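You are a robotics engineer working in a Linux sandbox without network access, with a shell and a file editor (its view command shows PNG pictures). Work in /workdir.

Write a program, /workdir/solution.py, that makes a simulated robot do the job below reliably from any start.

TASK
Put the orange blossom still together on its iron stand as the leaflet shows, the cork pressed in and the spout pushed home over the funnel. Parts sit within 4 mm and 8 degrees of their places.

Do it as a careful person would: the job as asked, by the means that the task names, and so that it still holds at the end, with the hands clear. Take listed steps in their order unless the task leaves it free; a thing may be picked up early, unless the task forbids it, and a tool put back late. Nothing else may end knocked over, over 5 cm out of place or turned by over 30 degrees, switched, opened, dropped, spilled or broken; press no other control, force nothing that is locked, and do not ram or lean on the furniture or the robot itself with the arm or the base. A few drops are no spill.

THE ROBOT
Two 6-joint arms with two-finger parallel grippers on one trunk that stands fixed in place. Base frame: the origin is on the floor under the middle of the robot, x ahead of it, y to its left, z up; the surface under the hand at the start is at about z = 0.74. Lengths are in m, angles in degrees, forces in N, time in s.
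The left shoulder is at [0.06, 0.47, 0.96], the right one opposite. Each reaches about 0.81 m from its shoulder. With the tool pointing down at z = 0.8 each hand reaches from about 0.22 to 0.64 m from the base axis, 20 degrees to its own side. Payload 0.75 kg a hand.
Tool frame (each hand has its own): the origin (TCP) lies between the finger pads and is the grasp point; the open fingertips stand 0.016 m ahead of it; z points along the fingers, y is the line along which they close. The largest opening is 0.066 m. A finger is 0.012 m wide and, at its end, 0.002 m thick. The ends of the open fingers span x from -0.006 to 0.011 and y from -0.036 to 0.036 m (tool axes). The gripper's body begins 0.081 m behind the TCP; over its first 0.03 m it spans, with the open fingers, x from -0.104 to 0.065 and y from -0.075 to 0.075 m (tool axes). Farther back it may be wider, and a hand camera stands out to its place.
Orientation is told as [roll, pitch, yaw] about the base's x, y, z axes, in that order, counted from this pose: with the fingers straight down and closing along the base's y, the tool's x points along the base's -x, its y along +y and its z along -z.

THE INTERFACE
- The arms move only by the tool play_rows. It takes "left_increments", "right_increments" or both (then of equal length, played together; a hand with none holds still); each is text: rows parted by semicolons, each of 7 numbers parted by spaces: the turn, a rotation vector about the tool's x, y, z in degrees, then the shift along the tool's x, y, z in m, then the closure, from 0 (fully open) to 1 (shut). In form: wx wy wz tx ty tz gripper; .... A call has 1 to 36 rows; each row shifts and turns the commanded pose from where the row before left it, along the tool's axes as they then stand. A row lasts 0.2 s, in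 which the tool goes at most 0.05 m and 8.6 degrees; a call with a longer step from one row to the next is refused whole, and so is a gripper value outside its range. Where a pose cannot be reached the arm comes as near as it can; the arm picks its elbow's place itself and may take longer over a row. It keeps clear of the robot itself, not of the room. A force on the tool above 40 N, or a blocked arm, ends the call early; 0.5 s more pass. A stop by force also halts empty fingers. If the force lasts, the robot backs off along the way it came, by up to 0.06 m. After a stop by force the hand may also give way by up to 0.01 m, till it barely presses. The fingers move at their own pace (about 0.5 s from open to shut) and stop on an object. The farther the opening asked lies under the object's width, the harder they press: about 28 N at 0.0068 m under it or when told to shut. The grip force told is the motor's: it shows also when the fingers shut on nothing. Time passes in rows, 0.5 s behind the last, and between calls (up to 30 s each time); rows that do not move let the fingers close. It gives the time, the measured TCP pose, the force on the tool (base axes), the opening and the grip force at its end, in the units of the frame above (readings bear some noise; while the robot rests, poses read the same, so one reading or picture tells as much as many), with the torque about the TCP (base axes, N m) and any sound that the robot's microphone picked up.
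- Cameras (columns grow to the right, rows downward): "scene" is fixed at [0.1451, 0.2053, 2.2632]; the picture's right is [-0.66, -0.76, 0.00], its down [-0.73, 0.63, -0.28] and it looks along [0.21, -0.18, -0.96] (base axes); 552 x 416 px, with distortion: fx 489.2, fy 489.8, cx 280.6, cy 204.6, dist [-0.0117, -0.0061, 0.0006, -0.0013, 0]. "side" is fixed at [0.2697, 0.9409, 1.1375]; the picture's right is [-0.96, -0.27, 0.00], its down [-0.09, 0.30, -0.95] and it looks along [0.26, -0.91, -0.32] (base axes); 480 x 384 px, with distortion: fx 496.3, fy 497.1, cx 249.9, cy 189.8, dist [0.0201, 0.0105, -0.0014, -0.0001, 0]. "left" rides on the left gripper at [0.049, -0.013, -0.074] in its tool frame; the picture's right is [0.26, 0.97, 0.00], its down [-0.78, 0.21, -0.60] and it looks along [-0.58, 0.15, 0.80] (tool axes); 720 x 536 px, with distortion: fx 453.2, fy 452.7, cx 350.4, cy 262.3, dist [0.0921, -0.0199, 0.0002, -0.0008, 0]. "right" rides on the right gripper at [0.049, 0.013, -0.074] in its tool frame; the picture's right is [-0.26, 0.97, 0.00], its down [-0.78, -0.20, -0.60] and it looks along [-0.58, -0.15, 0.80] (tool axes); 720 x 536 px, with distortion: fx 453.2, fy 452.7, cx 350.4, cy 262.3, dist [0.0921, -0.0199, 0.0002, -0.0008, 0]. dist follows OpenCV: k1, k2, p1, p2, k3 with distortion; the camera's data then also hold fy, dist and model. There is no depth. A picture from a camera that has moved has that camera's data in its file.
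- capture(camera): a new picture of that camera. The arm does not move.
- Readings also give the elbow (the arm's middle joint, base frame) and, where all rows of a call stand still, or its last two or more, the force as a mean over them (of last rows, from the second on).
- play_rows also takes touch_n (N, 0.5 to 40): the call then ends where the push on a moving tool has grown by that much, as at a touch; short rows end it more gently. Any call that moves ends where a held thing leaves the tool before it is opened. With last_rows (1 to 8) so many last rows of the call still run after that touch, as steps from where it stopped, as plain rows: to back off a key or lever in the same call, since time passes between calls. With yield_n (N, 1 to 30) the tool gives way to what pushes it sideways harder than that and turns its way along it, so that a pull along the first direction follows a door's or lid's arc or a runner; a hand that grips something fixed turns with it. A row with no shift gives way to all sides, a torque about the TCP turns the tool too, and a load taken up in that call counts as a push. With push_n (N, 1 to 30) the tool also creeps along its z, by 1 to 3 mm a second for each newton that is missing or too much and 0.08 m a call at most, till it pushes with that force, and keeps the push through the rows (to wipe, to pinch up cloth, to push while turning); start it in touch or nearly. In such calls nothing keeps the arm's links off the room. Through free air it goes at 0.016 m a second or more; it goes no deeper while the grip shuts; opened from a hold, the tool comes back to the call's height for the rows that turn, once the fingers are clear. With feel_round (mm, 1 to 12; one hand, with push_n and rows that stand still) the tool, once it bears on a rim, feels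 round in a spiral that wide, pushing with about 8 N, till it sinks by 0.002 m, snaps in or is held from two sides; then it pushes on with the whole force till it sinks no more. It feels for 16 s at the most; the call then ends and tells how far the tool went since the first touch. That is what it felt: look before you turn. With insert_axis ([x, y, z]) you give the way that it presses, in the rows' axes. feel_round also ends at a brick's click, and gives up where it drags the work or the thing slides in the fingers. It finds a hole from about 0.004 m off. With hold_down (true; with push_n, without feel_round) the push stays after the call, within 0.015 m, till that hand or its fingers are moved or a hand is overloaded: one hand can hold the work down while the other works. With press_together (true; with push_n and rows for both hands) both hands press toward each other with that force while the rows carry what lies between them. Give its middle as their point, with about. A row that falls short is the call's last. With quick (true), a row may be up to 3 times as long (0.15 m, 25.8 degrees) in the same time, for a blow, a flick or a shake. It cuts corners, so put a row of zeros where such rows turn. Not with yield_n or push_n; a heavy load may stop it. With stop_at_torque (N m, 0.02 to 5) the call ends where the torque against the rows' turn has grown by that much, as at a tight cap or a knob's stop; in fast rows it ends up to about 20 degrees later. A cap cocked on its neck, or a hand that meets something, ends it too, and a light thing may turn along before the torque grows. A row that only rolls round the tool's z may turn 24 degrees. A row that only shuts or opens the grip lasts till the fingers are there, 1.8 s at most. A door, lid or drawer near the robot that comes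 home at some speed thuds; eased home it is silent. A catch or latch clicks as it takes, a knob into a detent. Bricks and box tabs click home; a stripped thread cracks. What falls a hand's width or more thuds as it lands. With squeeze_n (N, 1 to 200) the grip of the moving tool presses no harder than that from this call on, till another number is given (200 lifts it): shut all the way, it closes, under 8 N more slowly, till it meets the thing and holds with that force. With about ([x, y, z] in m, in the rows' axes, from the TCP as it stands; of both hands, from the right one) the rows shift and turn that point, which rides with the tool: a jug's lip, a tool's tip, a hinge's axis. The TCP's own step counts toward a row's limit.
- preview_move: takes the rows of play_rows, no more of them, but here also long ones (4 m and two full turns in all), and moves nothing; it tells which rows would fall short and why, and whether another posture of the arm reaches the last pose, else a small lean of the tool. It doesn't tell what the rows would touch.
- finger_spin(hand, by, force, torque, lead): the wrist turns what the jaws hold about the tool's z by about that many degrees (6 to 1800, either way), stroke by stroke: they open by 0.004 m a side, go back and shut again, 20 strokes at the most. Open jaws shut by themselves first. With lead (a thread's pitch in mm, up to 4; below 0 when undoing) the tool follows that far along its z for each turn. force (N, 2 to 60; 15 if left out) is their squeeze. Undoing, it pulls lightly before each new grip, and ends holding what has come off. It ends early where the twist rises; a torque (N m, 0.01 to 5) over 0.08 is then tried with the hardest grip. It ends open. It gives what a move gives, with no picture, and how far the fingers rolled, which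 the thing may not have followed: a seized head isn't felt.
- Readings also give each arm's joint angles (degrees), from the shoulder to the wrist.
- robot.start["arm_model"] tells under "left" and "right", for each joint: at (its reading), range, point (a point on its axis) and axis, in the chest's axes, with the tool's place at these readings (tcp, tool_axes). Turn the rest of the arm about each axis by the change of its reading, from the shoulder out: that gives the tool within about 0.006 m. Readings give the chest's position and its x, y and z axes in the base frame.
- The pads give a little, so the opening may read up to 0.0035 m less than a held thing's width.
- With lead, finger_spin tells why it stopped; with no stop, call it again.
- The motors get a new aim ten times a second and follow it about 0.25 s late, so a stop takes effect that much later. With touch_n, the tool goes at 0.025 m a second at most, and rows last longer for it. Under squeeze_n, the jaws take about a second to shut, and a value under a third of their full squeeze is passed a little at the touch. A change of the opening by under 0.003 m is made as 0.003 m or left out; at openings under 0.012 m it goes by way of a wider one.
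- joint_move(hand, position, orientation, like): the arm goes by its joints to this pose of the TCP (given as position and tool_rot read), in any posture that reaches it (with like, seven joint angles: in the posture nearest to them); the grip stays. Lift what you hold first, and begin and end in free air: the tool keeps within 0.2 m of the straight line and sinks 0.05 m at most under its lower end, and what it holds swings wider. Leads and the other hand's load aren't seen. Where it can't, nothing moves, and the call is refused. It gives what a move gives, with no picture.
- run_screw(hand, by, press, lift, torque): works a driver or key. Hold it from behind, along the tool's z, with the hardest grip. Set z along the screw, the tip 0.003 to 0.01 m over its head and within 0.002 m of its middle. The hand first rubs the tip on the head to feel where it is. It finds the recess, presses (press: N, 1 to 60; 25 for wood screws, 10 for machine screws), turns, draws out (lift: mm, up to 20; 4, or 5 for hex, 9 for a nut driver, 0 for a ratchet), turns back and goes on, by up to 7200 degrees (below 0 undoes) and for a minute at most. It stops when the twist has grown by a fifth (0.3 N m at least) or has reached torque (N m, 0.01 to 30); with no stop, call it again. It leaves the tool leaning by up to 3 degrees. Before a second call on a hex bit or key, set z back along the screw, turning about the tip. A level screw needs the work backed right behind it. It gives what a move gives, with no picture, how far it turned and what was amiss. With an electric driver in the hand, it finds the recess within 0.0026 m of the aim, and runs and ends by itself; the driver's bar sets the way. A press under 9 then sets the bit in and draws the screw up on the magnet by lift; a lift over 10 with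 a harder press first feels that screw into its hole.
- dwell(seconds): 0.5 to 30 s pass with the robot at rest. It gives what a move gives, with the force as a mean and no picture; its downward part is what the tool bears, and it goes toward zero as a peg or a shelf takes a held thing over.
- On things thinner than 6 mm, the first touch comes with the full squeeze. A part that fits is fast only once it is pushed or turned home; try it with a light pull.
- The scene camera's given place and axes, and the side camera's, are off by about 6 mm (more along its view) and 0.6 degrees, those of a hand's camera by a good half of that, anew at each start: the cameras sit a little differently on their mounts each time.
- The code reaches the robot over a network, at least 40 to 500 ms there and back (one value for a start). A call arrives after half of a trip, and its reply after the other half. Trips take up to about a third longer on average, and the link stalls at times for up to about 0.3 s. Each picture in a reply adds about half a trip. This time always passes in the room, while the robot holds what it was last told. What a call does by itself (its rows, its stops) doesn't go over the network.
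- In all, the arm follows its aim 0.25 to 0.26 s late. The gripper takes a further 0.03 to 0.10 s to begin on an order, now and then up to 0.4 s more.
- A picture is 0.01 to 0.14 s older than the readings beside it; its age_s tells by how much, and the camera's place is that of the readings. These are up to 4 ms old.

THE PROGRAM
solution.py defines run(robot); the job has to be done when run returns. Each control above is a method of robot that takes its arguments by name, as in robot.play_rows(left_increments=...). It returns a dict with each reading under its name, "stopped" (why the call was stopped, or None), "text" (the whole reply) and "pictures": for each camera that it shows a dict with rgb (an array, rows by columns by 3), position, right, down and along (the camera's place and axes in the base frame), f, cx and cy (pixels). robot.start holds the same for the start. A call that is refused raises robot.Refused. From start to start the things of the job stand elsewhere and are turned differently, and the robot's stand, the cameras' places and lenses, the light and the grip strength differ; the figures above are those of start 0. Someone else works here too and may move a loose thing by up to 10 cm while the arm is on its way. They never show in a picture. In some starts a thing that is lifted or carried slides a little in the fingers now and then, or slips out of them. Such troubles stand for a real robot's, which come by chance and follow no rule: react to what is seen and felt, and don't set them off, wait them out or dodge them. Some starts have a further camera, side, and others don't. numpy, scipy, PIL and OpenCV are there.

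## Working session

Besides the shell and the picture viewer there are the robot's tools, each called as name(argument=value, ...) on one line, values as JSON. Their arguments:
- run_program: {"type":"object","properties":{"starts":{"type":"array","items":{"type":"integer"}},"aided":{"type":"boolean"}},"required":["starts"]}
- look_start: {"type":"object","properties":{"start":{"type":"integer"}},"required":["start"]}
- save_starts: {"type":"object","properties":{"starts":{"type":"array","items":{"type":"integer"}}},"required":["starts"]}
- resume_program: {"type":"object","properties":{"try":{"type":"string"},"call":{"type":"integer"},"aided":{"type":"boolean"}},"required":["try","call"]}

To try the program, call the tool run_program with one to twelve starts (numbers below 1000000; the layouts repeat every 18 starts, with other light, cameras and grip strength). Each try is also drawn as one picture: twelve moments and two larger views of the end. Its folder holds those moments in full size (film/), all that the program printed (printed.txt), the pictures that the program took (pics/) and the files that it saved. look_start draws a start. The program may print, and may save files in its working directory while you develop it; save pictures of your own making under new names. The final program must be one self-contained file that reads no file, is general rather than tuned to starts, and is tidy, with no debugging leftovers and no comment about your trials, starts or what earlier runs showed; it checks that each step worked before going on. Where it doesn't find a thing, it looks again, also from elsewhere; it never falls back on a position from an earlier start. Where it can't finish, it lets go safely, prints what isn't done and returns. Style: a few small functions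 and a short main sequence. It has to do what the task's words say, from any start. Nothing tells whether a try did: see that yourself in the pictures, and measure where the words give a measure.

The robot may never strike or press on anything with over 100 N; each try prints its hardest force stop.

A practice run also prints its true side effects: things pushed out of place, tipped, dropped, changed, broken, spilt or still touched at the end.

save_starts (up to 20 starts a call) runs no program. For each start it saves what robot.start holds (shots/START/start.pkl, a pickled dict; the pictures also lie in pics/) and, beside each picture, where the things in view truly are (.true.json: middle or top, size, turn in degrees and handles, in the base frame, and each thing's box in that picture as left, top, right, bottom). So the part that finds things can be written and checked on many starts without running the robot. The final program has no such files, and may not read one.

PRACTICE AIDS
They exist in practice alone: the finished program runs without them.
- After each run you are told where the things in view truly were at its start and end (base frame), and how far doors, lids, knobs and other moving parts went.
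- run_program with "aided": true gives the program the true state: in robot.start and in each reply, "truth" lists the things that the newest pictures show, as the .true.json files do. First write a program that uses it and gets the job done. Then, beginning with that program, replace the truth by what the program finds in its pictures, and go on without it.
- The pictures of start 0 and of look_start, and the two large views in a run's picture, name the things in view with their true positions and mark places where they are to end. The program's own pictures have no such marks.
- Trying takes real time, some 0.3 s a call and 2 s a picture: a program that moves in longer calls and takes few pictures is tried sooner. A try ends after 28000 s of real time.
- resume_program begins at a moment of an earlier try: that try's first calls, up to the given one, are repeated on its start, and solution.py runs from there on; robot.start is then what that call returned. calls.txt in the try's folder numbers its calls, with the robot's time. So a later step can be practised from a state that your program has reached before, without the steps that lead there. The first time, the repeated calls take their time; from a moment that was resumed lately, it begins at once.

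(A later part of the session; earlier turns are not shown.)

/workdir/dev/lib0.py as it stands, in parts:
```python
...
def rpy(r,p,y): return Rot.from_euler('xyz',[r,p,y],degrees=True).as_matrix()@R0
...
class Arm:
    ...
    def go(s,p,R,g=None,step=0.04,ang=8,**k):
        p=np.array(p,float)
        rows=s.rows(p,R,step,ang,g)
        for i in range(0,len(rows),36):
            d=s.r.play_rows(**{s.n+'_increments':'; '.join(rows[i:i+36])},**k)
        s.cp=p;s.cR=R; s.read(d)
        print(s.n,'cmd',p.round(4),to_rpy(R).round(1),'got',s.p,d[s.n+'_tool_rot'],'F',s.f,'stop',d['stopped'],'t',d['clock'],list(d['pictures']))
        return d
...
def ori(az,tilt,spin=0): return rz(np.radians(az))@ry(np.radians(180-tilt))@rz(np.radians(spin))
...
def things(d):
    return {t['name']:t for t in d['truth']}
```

View /workdir/v/c.png

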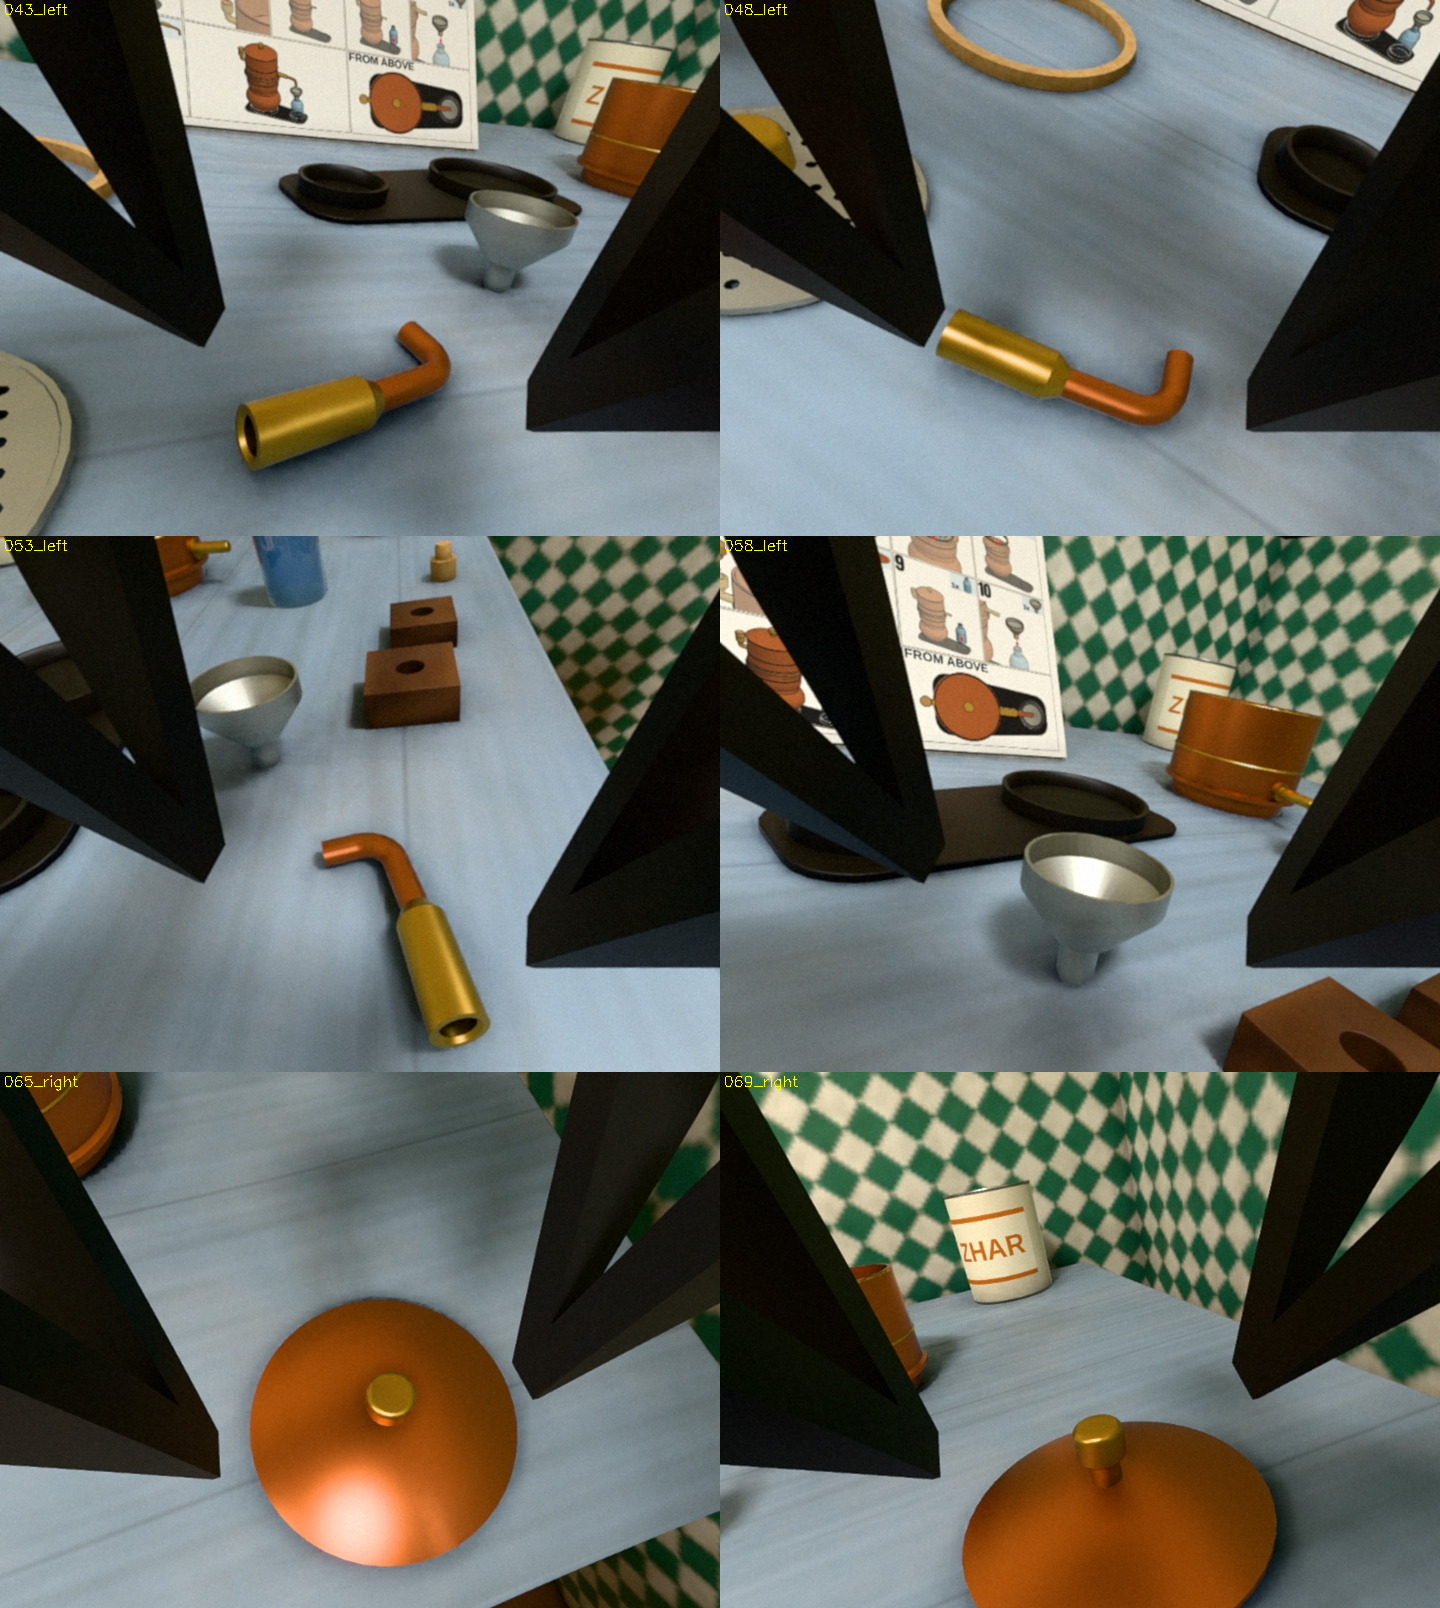

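View /workdir/v/d.png

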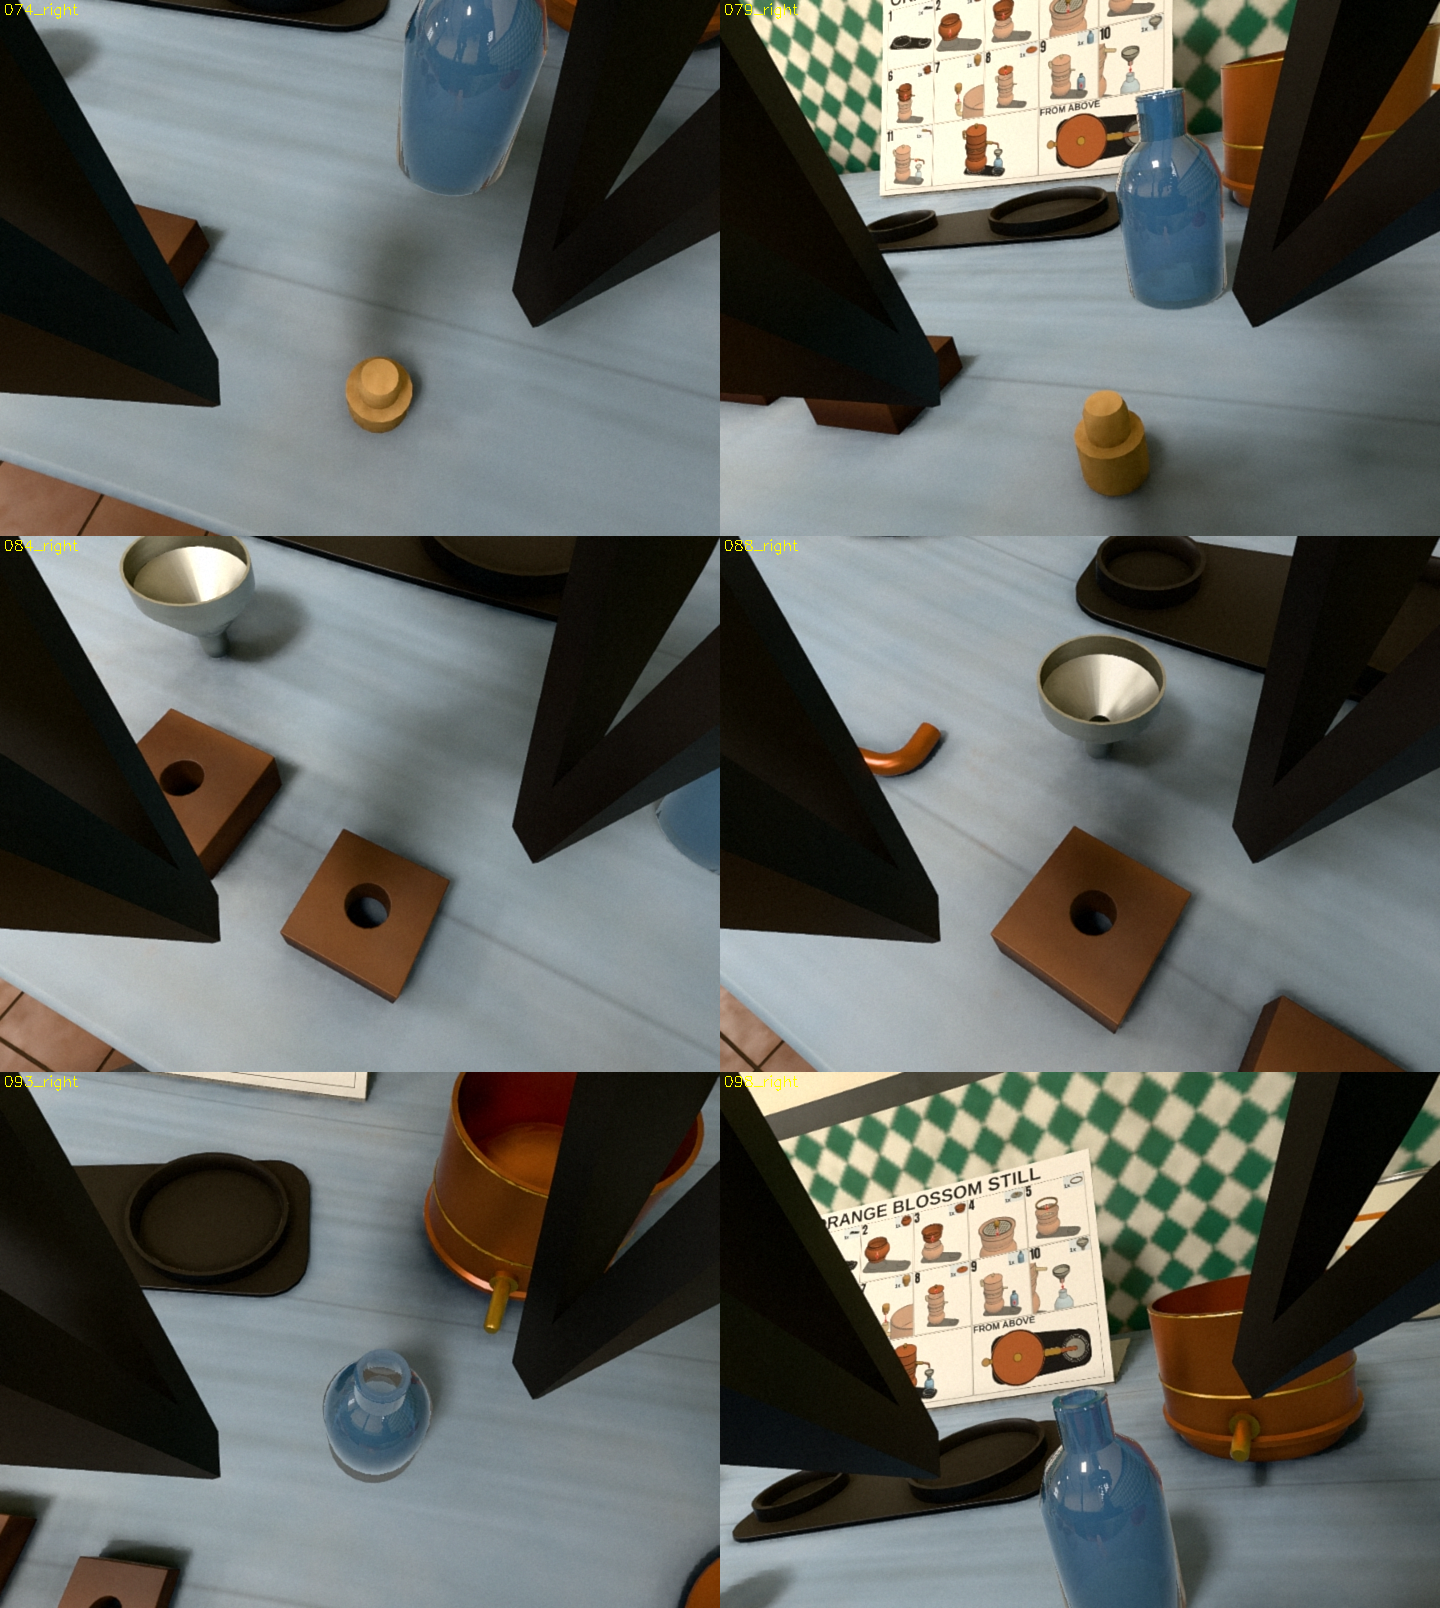

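View /workdir/v/e.png

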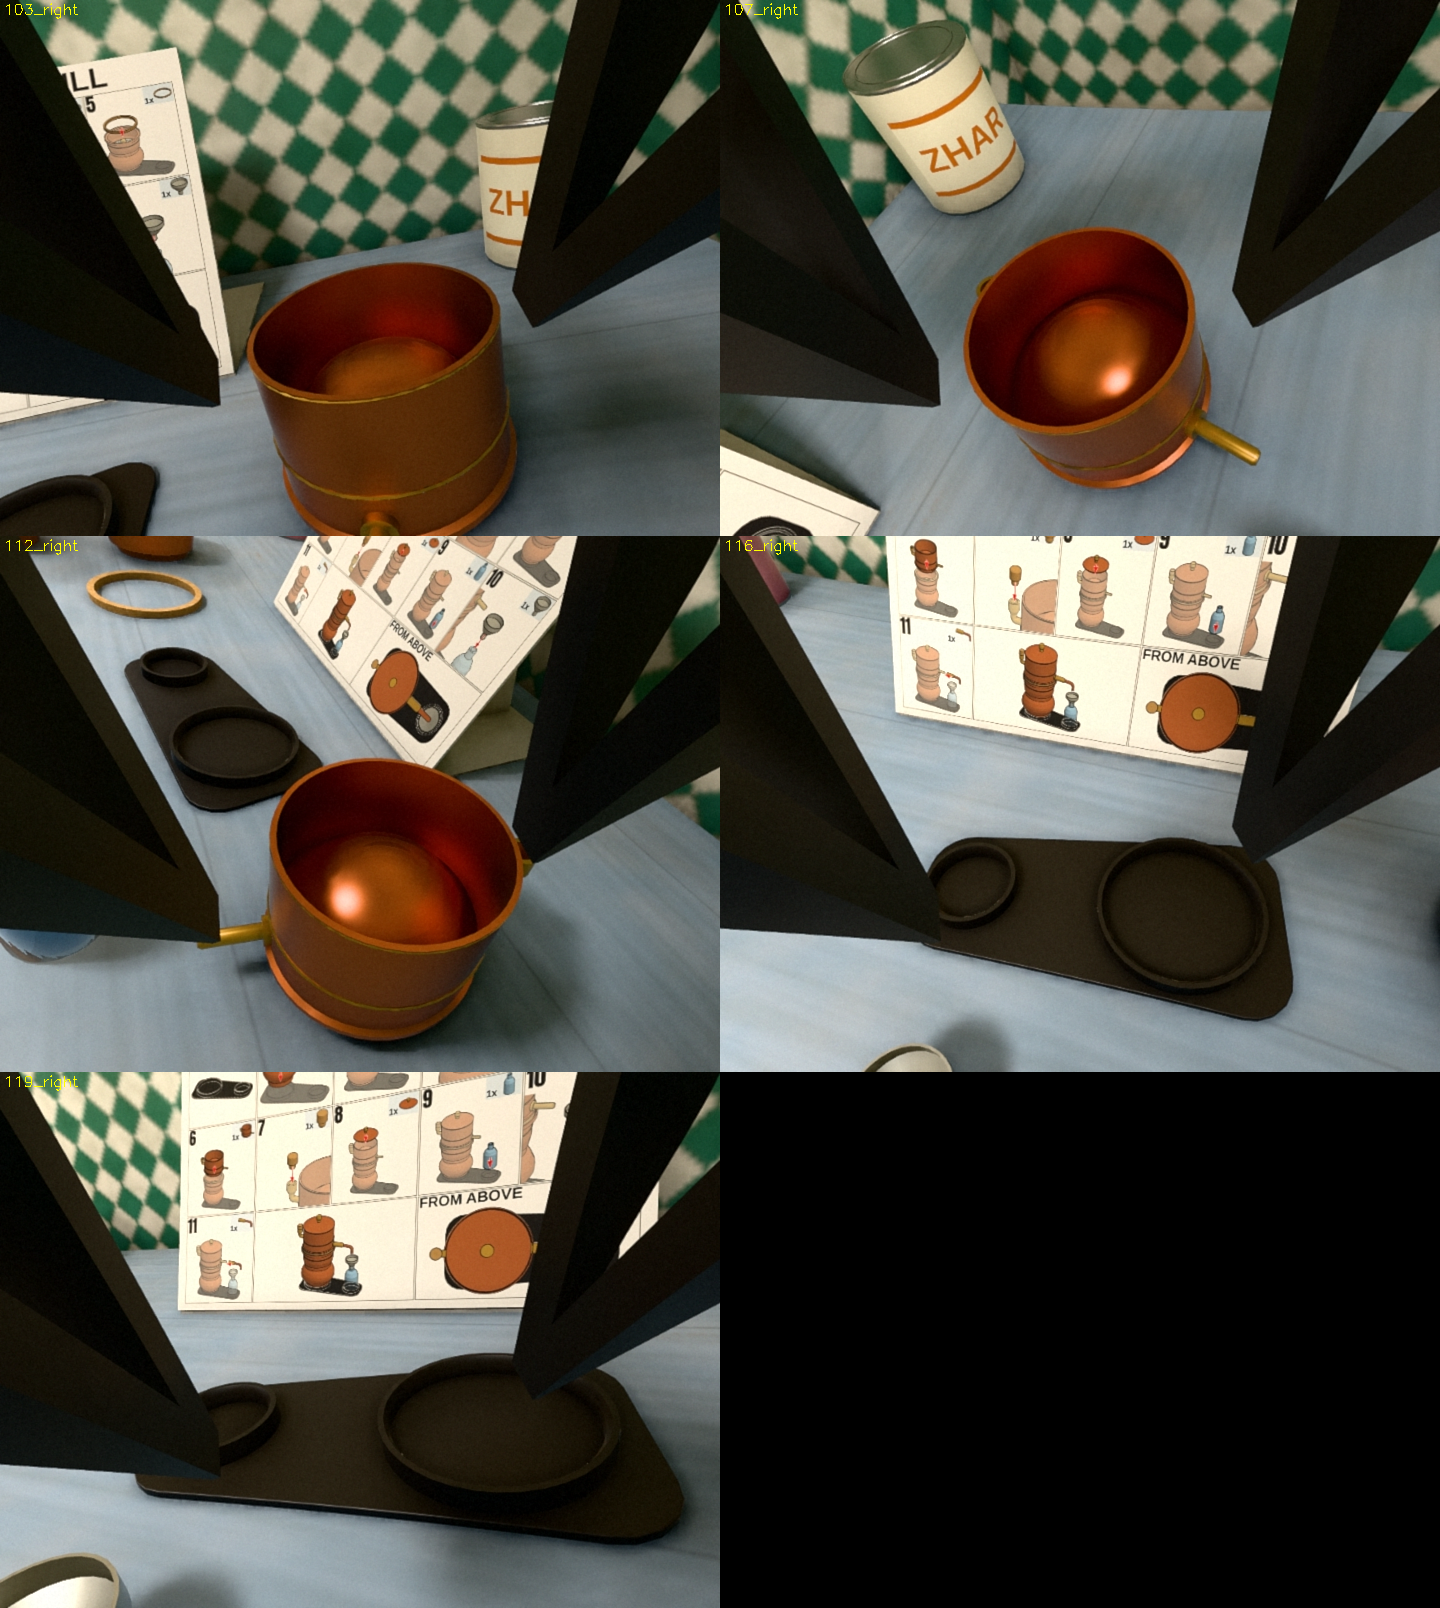

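View /workdir/v/b.png

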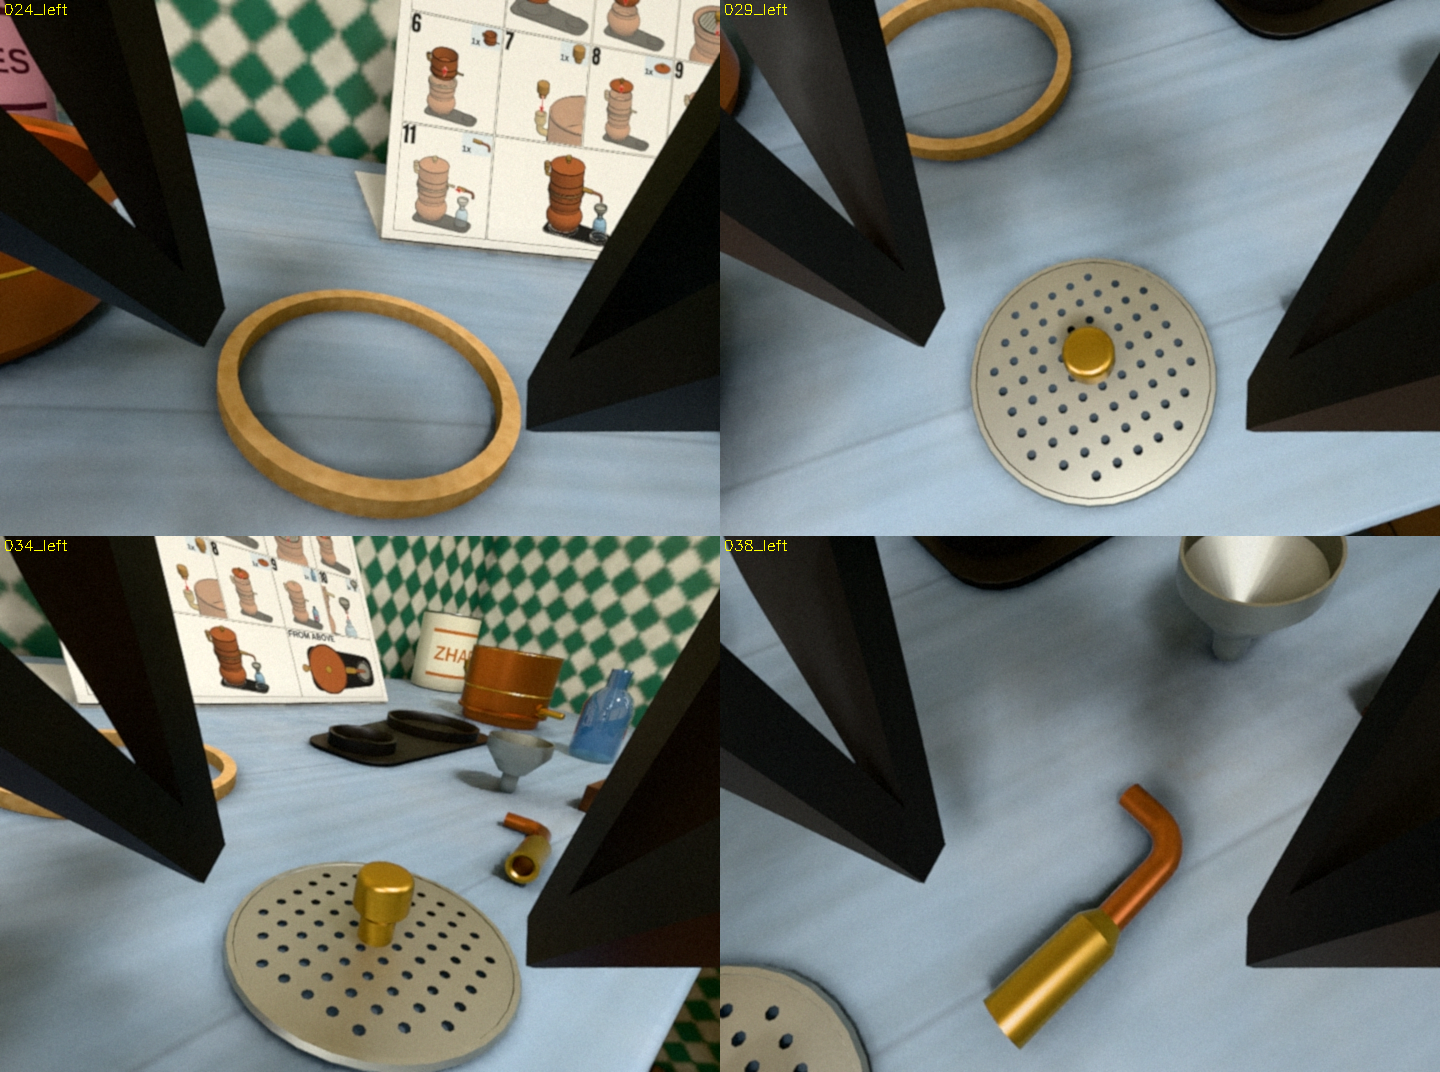

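```bash
cd /workdir; cat dev/lib0.py > solution.py; cat >> solution.py <<'E'
def run(robot):
    a=Arm(robot,'right'); L=Arm(robot,'left')
    L.go([0.3,0.35,1.08],rpy(0,0,0))
    c=np.array([0.633,-0.125]); az=31; g=c+0.052*np.array([np.sin(np.radians(az)),-np.cos(np.radians(az))])
    R=ori(az,30)
    a.go([0.5,-0.2,1.0],R,g=0.4)
    a.go([*(g-0.008*R[:2,2]),0.83],R); robot.capture(camera='right')
    a.go([*(g-0.008*R[:2,2]),0.79],R); robot.capture(camera='right')
    d=a.go([*(g-0.008*R[:2,2]),0.745],R,step=0.004,touch_n=6); print(d['text']); robot.capture(camera='right')
    a.cp=a.p.copy(); a.cR=a.R.copy()
    d=a.go(a.cp,a.cR,g=1); print(d['text']); robot.capture(camera='right')
    for i in range(7):
        d=a.go(a.cp+[-0.004,0.01,0],a.cR); print(d['right_finger_gap'],d['right_torque'])
    c=robot.capture(camera='right'); print(things(c).get('iron stand'))
    for i in range(5):
        d=a.go(a.cp+[0,0,0.01],a.cR); print(d['right_finger_gap'],d['right_torque'])
    c=robot.capture(camera='right'); print(things(c).get('iron stand'))
    c=robot.capture(camera='side')
    d=a.go(a.cp+[0,0,-0.05],a.cR,step=0.01)
    d=a.go(a.cp,a.cR,g=0.4)
    d=a.go(a.cp+[-0.05,-0.03,0.1],a.cR)
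E
```

```text
(no output)
```

run_program(starts=[8], aided=true)

```text
start 8: the program ran to its end; ended at 24 s after 28 calls; force stops 0; side effects: none; picture: runs/006_start8/film.png
truly, at the start (base frame, m): iron stand middle [0.62, -0.06, 0.748], turned 101.0 degrees; copper boiler middle [0.44, 0.44, 0.79], turned 10.0 degrees; blossom pan middle [0.638, 0.425, 0.776], turned -91.0 degrees; sieve disc middle [0.399, 0.219, 0.755], turned -169.0 degrees; cork ring middle [0.604, 0.239, 0.745], turned 162.0 degrees; copper cooler middle [0.66, -0.339, 0.792], turned 170.0 degrees; copper lid middle [0.406, -0.491, 0.765], turned 173.0 degrees; blossom water bottle middle [0.492, -0.261, 0.792], turned -117.0 degrees; tin funnel middle [0.472, -0.019, 0.763], turned 32.0 degrees; spout pipe middle [0.408, 0.084, 0.748], turned -76.0 degrees; cork stopper middle [0.362, -0.262, 0.753], turned -86.0 degrees; stopper block middle [0.385, -0.15, 0.749], turned -90.0 degrees; funnel block middle [0.395, -0.065, 0.751], turned -90.0 degrees
truly, at the end (base frame, m): iron stand middle [0.596, -0.013, 0.748], turned 102.0 degrees; copper boiler middle [0.44, 0.44, 0.79], turned 10.0 degrees; blossom pan middle [0.638, 0.425, 0.776], turned -91.0 degrees; sieve disc middle [0.399, 0.219, 0.755], turned -169.0 degrees; cork ring middle [0.604, 0.239, 0.745], turned 162.0 degrees; copper cooler middle [0.66, -0.339, 0.792], turned 170.0 degrees; copper lid middle [0.406, -0.491, 0.765], turned 173.0 degrees; blossom water bottle middle [0.492, -0.261, 0.792], turned -117.0 degrees; tin funnel middle [0.472, -0.019, 0.763], turned 32.0 degrees; spout pipe middle [0.408, 0.084, 0.748], turned -76.0 degrees; cork stopper middle [0.362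, -0.262, 0.753], turned -86.0 degrees; stopper block middle [0.385, -0.15, 0.749], turned -90.0 degrees; funnel block middle [0.395, -0.065, 0.751], turned -90.0 degrees; leaflet middle [0.873, 0.006, 0.873], turned -88.0 degrees
e t 12.0 []
0.005 [0.0, -0.21, -0.33]
right cmd [ 0.6449 -0.1402  0.7631] [  0.3 -30.1  30.4] got [ 0.6531 -0.1648  0.7643] [-0.3, -29.5, 29.2] F [ -1.9 -10.4   0.9] stop None t 12.8 []
0.0048 [-0.03, -0.15, -0.15]
right cmd [ 0.6409 -0.1302  0.7631] [  0.3 -30.1  30.4] got [ 0.6466 -0.1506  0.7645] [-0.2, -29.1, 29.5] F [-8.5 -9.4  0.4] stop None t 13.6 []
0.0048 [-0.08, -0.27, -0.22]
right cmd [ 0.6369 -0.1202  0.7631] [  0.3 -30.1  30.4] got [ 0.6434 -0.144   0.7646] [-0.4, -29.1, 29.5] F [ -8.3 -11.4   0.7] stop None t 14.3 []
0.0048 [0.12, -0.14, -0.05]
right cmd [ 0.6329 -0.1102  0.7631] [  0.3 -30.1  30.4] got [ 0.6413 -0.1355  0.7649] [-0.7, -29.0, 29.7] F [ -9.  -13.3  -1.1] stop None t 15.1 []
0.0046 [-0.12, -0.23, -0.16]
right cmd [ 0.6289 -0.1002  0.7631] [  0.3 -30.1  30.4] got [ 0.6384 -0.1276  0.7649] [-0.8, -29.1, 29.8] F [ -8.5 -13.7   1.4] stop None t 15.8 []
0.0046 [0.0, -0.2, -0.04]
{'name': 'iron stand', 'centre': [0.602, -0.023, 0.748], 'size': [0.26, 0.127, 0.017], 'yaw': 102.0, 'tilt': 0, 'foot_top_z': [0.74, 0.757]}
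right cmd [ 0.6289 -0.1002  0.7731] [  0.3 -30.1  30.4] got [ 0.635  -0.1238  0.7649] [-0.7, -28.7, 29.8] F [-1.5 -8.7 -1.6] stop None t 16.7 []
0.0046 [0.0, -0.25, -0.08]
right cmd [ 0.6289 -0.1002  0.7831] [  0.3 -30.1  30.4] got [ 0.6327 -0.1237  0.765 ] [-0.6, -27.8, 29.6] F [ 0.8 -6.8 -4.8] stop None t 17.5 []
0.0048 [-0.12, -0.22, -0.23]
right cmd [ 0.6289 -0.1002  0.7931] [  0.3 -30.1  30.4] got [ 0.6305 -0.1235  0.7651] [-0.5, -27.1, 29.4] F [ 3.9 -3.7 -5.2] stop None t 18.2 []
0.0048 [-0.04, -0.2, -0.27]
right cmd [ 0.6289 -0.1002  0.8031] [  0.3 -30.1  30.4] got [ 0.6274 -0.1236  0.7652] [-0.4, -26.2, 29.4] F [ 6.7 -0.9 -7.8] stop None t 19.0 []
0.005 [-0.07, -0.23, -0.34]
right cmd [ 0.6289 -0.1002  0.8131] [  0.3 -30.1  30.4] got [ 0.6234 -0.1236  0.7654] [-0.3, -24.9, 29.4] F [  2.4  -2.8 -10.9] stop None t 19.8 []
0.0053 [-0.06, -0.32, -0.28]
{'name': 'iron stand', 'centre': [0.592, -0.018, 0.749], 'size': [0.26, 0.127, 0.017], 'yaw': 99.0, 'tilt': 0, 'foot_top_z': [0.74, 0.757]}
right cmd [ 0.6289 -0.1002  0.7631] [  0.3 -30.1  30.4] got [ 0.6327 -0.1165  0.7653] [-0.2, -28.8, 29.8] F [-2.7 -7.2 -1.2] stop None t 21.7 []
right cmd [ 0.6289 -0.1002  0.7631] [  0.3 -30.1  30.4] got [ 0.6267 -0.1035  0.7664] [-0.1, -29.4, 30.8] F [-5.5 -3.9  2.2] stop None t 22.6 []
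right cmd [ 0.5789 -0.1302  0.8631] [  0.3 -30.1  30.4] got [ 0.5772 -0.1331  0.8521] [0.0, -28.7, 30.6] F [ 6.7  4.1 -2.3] stop None t 23.8 []
```

```bash
cd /workdir; cat dev/lib0.py > solution.py; cat >> solution.py <<'E'
def run(robot):
    a=Arm(robot,'right'); L=Arm(robot,'left')
    L.go([0.3,0.35,1.08],rpy(0,0,0))
    c=np.array([0.633,-0.125]); az=31; g=c+0.052*np.array([np.sin(np.radians(az)),-np.cos(np.radians(az))])
    R=ori(az,30)
    a.go([0.5,-0.2,1.0],R,g=0.4)
    a.go([*(g-0.008*R[:2,2]),0.83],R)
    a.go([*(g-0.008*R[:2,2]),0.79],R)
    d=a.go([*(g-0.008*R[:2,2]),0.745],R,step=0.004,touch_n=6); print(d['text'])
    a.cp=a.p.copy(); a.cR=a.R.copy()
    d=a.go(a.cp,a.cR,g=1); print(d['text'])
    for i in range(7):
        d=a.go(a.cp+[-0.02,0.004,0],a.cR@np.eye(3),step=0.01); print(d['right_finger_gap'],d['right_torque'])
        c=robot.capture(camera='scene'); t=things(c).get('iron stand'); print(t['centre'],t['yaw'])
    d=a.go(a.p,a.cR,g=1)
    d=a.go(a.cp,a.cR,g=0.7)
    d=a.go(a.cp+[0,0,0.15],a.cR)
E
```

```text
(no output)
```

run_program(starts=[8,26], aided=true)

```text
start 8: the program ran to its end; ended at 22 s after 23 calls; force stops 0; side effects: none; picture: runs/007_start8/film.png
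truly, at the start (base frame, m): iron stand middle [0.62, -0.06, 0.748], turned 101.0 degrees; copper boiler middle [0.44, 0.44, 0.79], turned 10.0 degrees; blossom pan middle [0.638, 0.425, 0.776], turned -91.0 degrees; sieve disc middle [0.399, 0.219, 0.755], turned -169.0 degrees; cork ring middle [0.604, 0.239, 0.745], turned 162.0 degrees; copper cooler middle [0.66, -0.339, 0.792], turned 170.0 degrees; copper lid middle [0.406, -0.491, 0.765], turned 173.0 degrees; blossom water bottle middle [0.492, -0.261, 0.792], turned -117.0 degrees; tin funnel middle [0.472, -0.019, 0.763], turned 32.0 degrees; spout pipe middle [0.408, 0.084, 0.748], turned -76.0 degrees; cork stopper middle [0.362, -0.262, 0.753], turned -86.0 degrees; stopper block middle [0.385, -0.15, 0.749], turned -90.0 degrees; funnel block middle [0.395, -0.065, 0.751], turned -90.0 degrees
truly, at the end (base frame, m): iron stand middle [0.54, -0.049, 0.748], turned 77.0 degrees; copper boiler middle [0.44, 0.44, 0.79], turned 10.0 degrees; blossom pan middle [0.638, 0.425, 0.776], turned -91.0 degrees; sieve disc middle [0.399, 0.219, 0.755], turned -169.0 degrees; cork ring middle [0.604, 0.239, 0.745], turned 162.0 degrees; copper cooler middle [0.66, -0.339, 0.792], turned 170.0 degrees; copper lid middle [0.406, -0.491, 0.765], turned 173.0 degrees; blossom water bottle middle [0.492, -0.261, 0.792], turned -117.0 degrees; tin funnel middle [0.472, -0.019, 0.763], turned 32.0 degrees; spout pipe middle [0.408, 0.084, 0.748], turned -76.0 degrees; cork stopper middle [0.362, -0.262, 0.753], turned -86.0 degrees; stopper block middle [0.385, -0.15, 0.749], turned -90.0 degrees; funnel block middle [0.395, -0.065, 0.751], turned -90.0 degrees; leaflet middle [0.873, 0.006, 0.873], turned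 -88.0 degrees
.02, -0.13, 0.02]
left_finger_gap: 0.0659
left_gripper_force: 0.1
left_joint angles: [26.2, -16.8, 0.0, 104.2, 0.6, 92.9, 26.4]
left_elbow: [0.0331, 0.483, 1.264]
right_position: [0.6577, -0.1716, 0.7637]
right_tool_rot: [0.1, -30.1, 30.7]
right_contact_force: [6.7, 3.7, 3.1]
right_mean force: [4.6, 2.37, 3.17]
right_torque: [-0.44, -0.31, -0.32]
right_finger_gap: 0.0218
right_gripper_force: 26.2
right_joint angles: [25.7, 61.2, 0.0, 51.5, 4.3, 37.4, -7.7]
right_elbow: [0.323, -0.3432, 1.052]
right joints allow a turn about the tool's z of: [180.0, -160.0]
chest position: [0.0, 0.0002, 0.96]
chest axes: [[1.0, 0.0, 0.0002], [0.0, 1.0, 0.0], [-0.0002, 0.0, 1.0]]
right cmd [ 0.6373 -0.1661  0.7631] [  0.3 -30.2  30.4] got [ 0.64   -0.1698  0.7644] [0.8, -30.3, 29.5] F [17.1  7.   0.3] stop None t 11.2 []
0.0057 [-0.12, 0.12, -0.37]
[0.612, -0.063, 0.748] 98.0
right cmd [ 0.6173 -0.1621  0.7631] [  0.3 -30.2  30.4] got [ 0.6244 -0.1726  0.7648] [0.5, -30.3, 29.2] F [17.1  4.8  0.8] stop None t 12.4 []
0.0061 [-0.15, 0.14, -0.35]
[0.603, -0.065, 0.748] 95.0
right cmd [ 0.5973 -0.1581  0.7631] [  0.3 -30.2  30.4] got [ 0.6067 -0.1732  0.7648] [0.4, -30.2, 28.8] F [16.9  2.4  0. ] stop None t 13.7 []
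0.0067 [-0.15, 0.16, -0.35]
[0.591, -0.064, 0.748] 91.0
right cmd [ 0.5773 -0.1541  0.7631] [  0.3 -30.2  30.4] got [ 0.5884 -0.1711  0.7649] [0.3, -30.2, 28.6] F [17.6  1.4 -0.2] stop None t 14.9 []
0.0073 [-0.19, 0.2, -0.38]
[0.579, -0.062, 0.748] 88.0
right cmd [ 0.5573 -0.1501  0.7631] [  0.3 -30.2  30.4] got [ 0.5696 -0.1673  0.7652] [0.3, -30.2, 28.6] F [14.6  0.   0.7] stop None t 16.2 []
0.008 [-0.18, 0.17, -0.32]
[0.567, -0.058, 0.748] 85.0
right cmd [ 0.5373 -0.1461  0.7631] [  0.3 -30.2  30.4] got [ 0.5492 -0.1632  0.7655] [0.6, -30.2, 28.2] F [16.3  1.5 -0.9] stop None t 17.4 []
0.0086 [-0.17, 0.19, -0.37]
[0.554, -0.053, 0.748] 81.0
right cmd [ 0.5173 -0.1421  0.7631] [  0.3 -30.2  30.4] got [ 0.5284 -0.1583  0.7657] [0.8, -30.0, 27.8] F [12.8  1.1  0.3] stop None t 18.6 []
0.0095 [-0.12, 0.24, -0.51]
[0.54, -0.049, 0.748] 77.0
right cmd [ 0.5284 -0.1583  0.7657] [  0.3 -30.2  30.4] got [ 0.5284 -0.1586  0.7657] [1.3, -30.0, 28.8] F [10.9 10.2  1.3] stop None t 19.5 []
right cmd [ 0.5284 -0.1583  0.7657] [  0.3 -30.2  30.4] got [ 0.527  -0.1606  0.7644] [0.1, -29.5, 31.0] F [ 3.3  4.  -0.7] stop None t 20.5 []
right cmd [ 0.5284 -0.1583  0.9157] [  0.3 -30.2  30.4] got [ 0.5258 -0.1632  0.9021] [-0.3, -27.9, 31.0] F [-0.8 -0.4 -3.5] stop None t 21.8 []

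start 26: the program ran to its end; ended at 21 s after 23 calls; force stops 0; side effects: none; picture: runs/007_start26/film.png
truly, at the start (base frame, m): iron stand middle [0.62, -0.06, 0.748], turned 101.0 degrees; copper boiler middle [0.44, 0.44, 0.79], turned 10.0 degrees; blossom pan middle [0.638, 0.425, 0.776], turned -91.0 degrees; sieve disc middle [0.399, 0.219, 0.755], turned -169.0 degrees; cork ring middle [0.604, 0.239, 0.745], turned 162.0 degrees; copper cooler middle [0.66, -0.339, 0.792], turned 170.0 degrees; copper lid middle [0.406, -0.491, 0.765], turned 173.0 degrees; blossom water bottle middle [0.492, -0.261, 0.792], turned -117.0 degrees; tin funnel middle [0.472, -0.019, 0.763], turned 32.0 degrees; spout pipe middle [0.408, 0.084, 0.748], turned -76.0 degrees; cork stopper middle [0.362, -0.262, 0.753], turned -86.0 degrees; stopper block middle [0.385, -0.15, 0.749], turned -90.0 degrees; funnel block middle [0.395, -0.065, 0.751], turned -90.0 degrees
truly, at the end (base frame, m): iron stand middle [0.618, -0.059, 0.748], turned 100.0 degrees; copper boiler middle [0.44, 0.44, 0.79], turned 10.0 degrees; blossom pan middle [0.638, 0.425, 0.776], turned -91.0 degrees; sieve disc middle [0.399, 0.219, 0.755], turned -169.0 degrees; cork ring middle [0.604, 0.239, 0.745], turned 162.0 degrees; copper cooler middle [0.66, -0.339, 0.792], turned 170.0 degrees; copper lid middle [0.406, -0.491, 0.765], turned 173.0 degrees; blossom water bottle middle [0.492, -0.261, 0.792], turned -117.0 degrees; tin funnel middle [0.472, -0.019, 0.763], turned 32.0 degrees; spout pipe middle [0.408, 0.084, 0.748], turned -76.0 degrees; cork stopper middle [0.362, -0.262, 0.753], turned -86.0 degrees; stopper block middle [0.385, -0.15,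 0.749], turned -90.0 degrees; funnel block middle [0.395, -0.065, 0.751], turned -90.0 degrees; leaflet middle [0.873, 0.006, 0.873], turned -88.0 degrees
.8]
left_torque: [-0.05, -0.09, 0.01]
left_finger_gap: 0.0661
left_gripper_force: 0.0
left_joint angles: [26.9, -17.2, 0.0, 103.9, 0.4, 93.5, 27.0]
left_elbow: [0.032, 0.4838, 1.2641]
right_position: [0.6519, -0.1712, 0.7763]
right_tool_rot: [0.6, -28.8, 30.8]
right_contact_force: [-5.8, -2.4, -0.3]
right_mean force: [-4.02, -1.65, -0.88]
right_torque: [0.06, -0.14, -0.03]
right_finger_gap: 0.0
right_gripper_force: 22.8
right_joint angles: [25.9, 59.3, 0.0, 52.3, 4.7, 39.8, -8.0]
right_elbow: [0.319, -0.3442, 1.062]
right joints allow a turn about the tool's z of: [180.0, -160.0]
chest position: [0.0, -0.0, 0.96]
chest axes: [[1.0, 0.0, 0.0], [0.0, 1.0, 0.0], [0.0, 0.0, 1.0]]
right cmd [ 0.6339 -0.167   0.777 ] [  0.2 -29.4  30.9] got [ 0.6375 -0.1769  0.7669] [0.5, -28.3, 30.2] F [11.7  3.1 -2.1] stop None t 10.3 []
0.0 [-0.03, 0.24, 0.06]
[0.62, -0.06, 0.748] 101.0
right cmd [ 0.6139 -0.163   0.777 ] [  0.2 -29.4  30.9] got [ 0.6178 -0.1774  0.7655] [0.3, -27.8, 30.0] F [10.6  0.  -3.3] stop None t 11.6 []
0.0 [-0.17, 0.07, -0.02]
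[0.619, -0.06, 0.748] 101.0
right cmd [ 0.5939 -0.159   0.777 ] [  0.2 -29.4  30.9] got [ 0.5954 -0.171   0.7672] [0.3, -27.9, 30.3] F [ 9.2 -0.2 -1.1] stop None t 12.8 []
0.0 [-0.25, -0.01, -0.15]
[0.619, -0.059, 0.748] 100.0
right cmd [ 0.5739 -0.155   0.777 ] [  0.2 -29.4  30.9] got [ 0.5723 -0.1583  0.7683] [0.5, -28.0, 30.7] F [ 8.2  4.9 -2.8] stop None t 14.1 []
0.0 [-0.08, 0.18, 0.0]
[0.618, -0.059, 0.748] 100.0
right cmd [ 0.5539 -0.151   0.777 ] [  0.2 -29.4  30.9] got [ 0.5526 -0.1532  0.7688] [0.4, -28.0, 30.7] F [ 7.   4.8 -2.8] stop None t 15.3 []
0.0 [-0.09, 0.15, -0.04]
[0.618, -0.059, 0.748] 100.0
right cmd [ 0.5339 -0.147   0.777 ] [  0.2 -29.4  30.9] got [ 0.533  -0.1497  0.7709] [0.3, -28.1, 30.8] F [ 6.5  4.7 -4.1] stop None t 16.6 []
0.0 [-0.07, 0.16, -0.02]
[0.618, -0.059, 0.748] 100.0
right cmd [ 0.5139 -0.143   0.777 ] [  0.2 -29.4  30.9] got [ 0.514  -0.1475  0.7716] [0.2, -28.2, 30.8] F [ 6.6  4.2 -3.2] stop None t 17.8 []
0.0 [-0.08, 0.11, -0.02]
[0.618, -0.059, 0.748] 100.0
right cmd [ 0.514  -0.1475  0.7716] [  0.2 -29.4  30.9] got [ 0.5121 -0.1484  0.7689] [0.3, -28.5, 30.8] F [ 5.1  5.  -3.1] stop None t 18.6 []
right cmd [ 0.514  -0.1475  0.7716] [  0.2 -29.4  30.9] got [ 0.5128 -0.1494  0.7691] [-0.2, -28.5, 31.1] F [ 5.2  4.5 -1.1] stop None t 19.6 []
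right cmd [ 0.514  -0.1475  0.9216] [  0.2 -29.4  30.9] got [ 0.5101 -0.1522  0.9105] [-0.3, -28.0, 31.1] F [-1.5 -0.5 -3.3] stop None t 21.0 []
```

```bash
cd /workdir; cat runs/007_start8/printed.txt | grep -v '^left_\|^chest' | cut -c1-170; ls -l --time-style=full-iso runs/00[78]*/printed.txt
```

```text
left cmd [0.3  0.35 1.08] [0. 0. 0.] got [0.3019 0.3476 1.0786] [-0.4, 0.2, 0.1] F [ 4.3 -2.5  2.1] stop None t 2.0 []
right cmd [ 0.5 -0.2  1. ] [  0. -30.  31.] got [ 0.4978 -0.2     1.0065] [-0.1, -30.4, 30.7] F [1.4 0.7 1.8] stop None t 3.8 []
right cmd [ 0.6564 -0.1716  0.83  ] [  0. -30.  31.] got [ 0.6547 -0.171   0.8321] [0.1, -29.9, 30.7] F [-9.  -5.2  0.5] stop None t 5.5 []
right cmd [ 0.6564 -0.1716  0.79  ] [  0. -30.  31.] got [ 0.6579 -0.1692  0.7976] [0.1, -30.2, 30.8] F [1.2 1.5 2.2] stop None t 6.3 []
right cmd [ 0.6564 -0.1716  0.745 ] [  0. -30.  31.] got [ 0.6573 -0.1701  0.7631] [0.3, -30.2, 30.4] F [2.1 1.1 3. ] stop stopped in row 11 (right hand): the force on th
clock: 9.1
right_position: [0.6573, -0.1701, 0.7631]
right_tool_rot: [0.3, -30.2, 30.4]
right_contact_force: [2.1, 1.1, 3.0]
right_torque: [0.18, -0.16, -0.02]
right_finger_gap: 0.0399
right_gripper_force: 0.1
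right_joint angles: [25.9, 61.3, 0.0, 51.5, 4.2, 37.2, -7.2]
right_elbow: [0.322, -0.343, 1.0519]
right joints allow a turn about the tool's z of: [180.0, -160.0]
stopped in row 11 (right hand): the force on the tool changed by as much as was asked; the commanded pose now lies on the row's line, as far along as the tool got
right cmd [ 0.6573 -0.1701  0.7631] [  0.3 -30.2  30.4] got [ 0.6577 -0.1716  0.7637] [0.1, -30.1, 30.7] F [6.7 3.7 3.1] stop None t 10.0 []
clock: 10.0
right_position: [0.6577, -0.1716, 0.7637]
right_tool_rot: [0.1, -30.1, 30.7]
right_contact_force: [6.7, 3.7, 3.1]
right_mean force: [4.6, 2.37, 3.17]
right_torque: [-0.44, -0.31, -0.32]
right_finger_gap: 0.0218
right_gripper_force: 26.2
right_joint angles: [25.7, 61.2, 0.0, 51.5, 4.3, 37.4, -7.7]
right_elbow: [0.323, -0.3432, 1.052]
right joints allow a turn about the tool's z of: [180.0, -160.0]
right cmd [ 0.6373 -0.1661  0.7631] [  0.3 -30.2  30.4] got [ 0.64   -0.1698  0.7644] [0.8, -30.3, 29.5] F [17.1  7.   0.3] stop None t 11.2 []
0.0057 [-0.12, 0.12, -0.37]
[0.612, -0.063, 0.748] 98.0
right cmd [ 0.6173 -0.1621  0.7631] [  0.3 -30.2  30.4] got [ 0.6244 -0.1726  0.7648] [0.5, -30.3, 29.2] F [17.1  4.8  0.8] stop None t 12.4 []
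0.0061 [-0.15, 0.14, -0.35]
[0.603, -0.065, 0.748] 95.0
right cmd [ 0.5973 -0.1581  0.7631] [  0.3 -30.2  30.4] got [ 0.6067 -0.1732  0.7648] [0.4, -30.2, 28.8] F [16.9  2.4  0. ] stop None t 13.7 []
0.0067 [-0.15, 0.16, -0.35]
[0.591, -0.064, 0.748] 91.0
right cmd [ 0.5773 -0.1541  0.7631] [  0.3 -30.2  30.4] got [ 0.5884 -0.1711  0.7649] [0.3, -30.2, 28.6] F [17.6  1.4 -0.2] stop None t 14.9 []
0.0073 [-0.19, 0.2, -0.38]
[0.579, -0.062, 0.748] 88.0
right cmd [ 0.5573 -0.1501  0.7631] [  0.3 -30.2  30.4] got [ 0.5696 -0.1673  0.7652] [0.3, -30.2, 28.6] F [14.6  0.   0.7] stop None t 16.2 []
0.008 [-0.18, 0.17, -0.32]
[0.567, -0.058, 0.748] 85.0
right cmd [ 0.5373 -0.1461  0.7631] [  0.3 -30.2  30.4] got [ 0.5492 -0.1632  0.7655] [0.6, -30.2, 28.2] F [16.3  1.5 -0.9] stop None t 17.4 []
0.0086 [-0.17, 0.19, -0.37]
[0.554, -0.053, 0.748] 81.0
right cmd [ 0.5173 -0.1421  0.7631] [  0.3 -30.2  30.4] got [ 0.5284 -0.1583  0.7657] [0.8, -30.0, 27.8] F [12.8  1.1  0.3] stop None t 18.6 []
0.0095 [-0.12, 0.24, -0.51]
[0.54, -0.049, 0.748] 77.0
right cmd [ 0.5284 -0.1583  0.7657] [  0.3 -30.2  30.4] got [ 0.5284 -0.1586  0.7657] [1.3, -30.0, 28.8] F [10.9 10.2  1.3] stop None t 19.5 []
right cmd [ 0.5284 -0.1583  0.7657] [  0.3 -30.2  30.4] got [ 0.527  -0.1606  0.7644] [0.1, -29.5, 31.0] F [ 3.3  4.  -0.7] stop None t 20.5 []
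right cmd [ 0.5284 -0.1583  0.9157] [  0.3 -30.2  30.4] got [ 0.5258 -0.1632  0.9021] [-0.3, -27.9, 31.0] F [-0.8 -0.4 -3.5] stop None t 21.8 []
-rw-r--r-- 1 agent agent 4540 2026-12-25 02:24:34.888266640 +0000 runs/007_start26/printed.txt
-rw-r--r-- 1 agent agent 4574 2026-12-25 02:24:41.915850626 +0000 runs/007_start8/printed.txt
```

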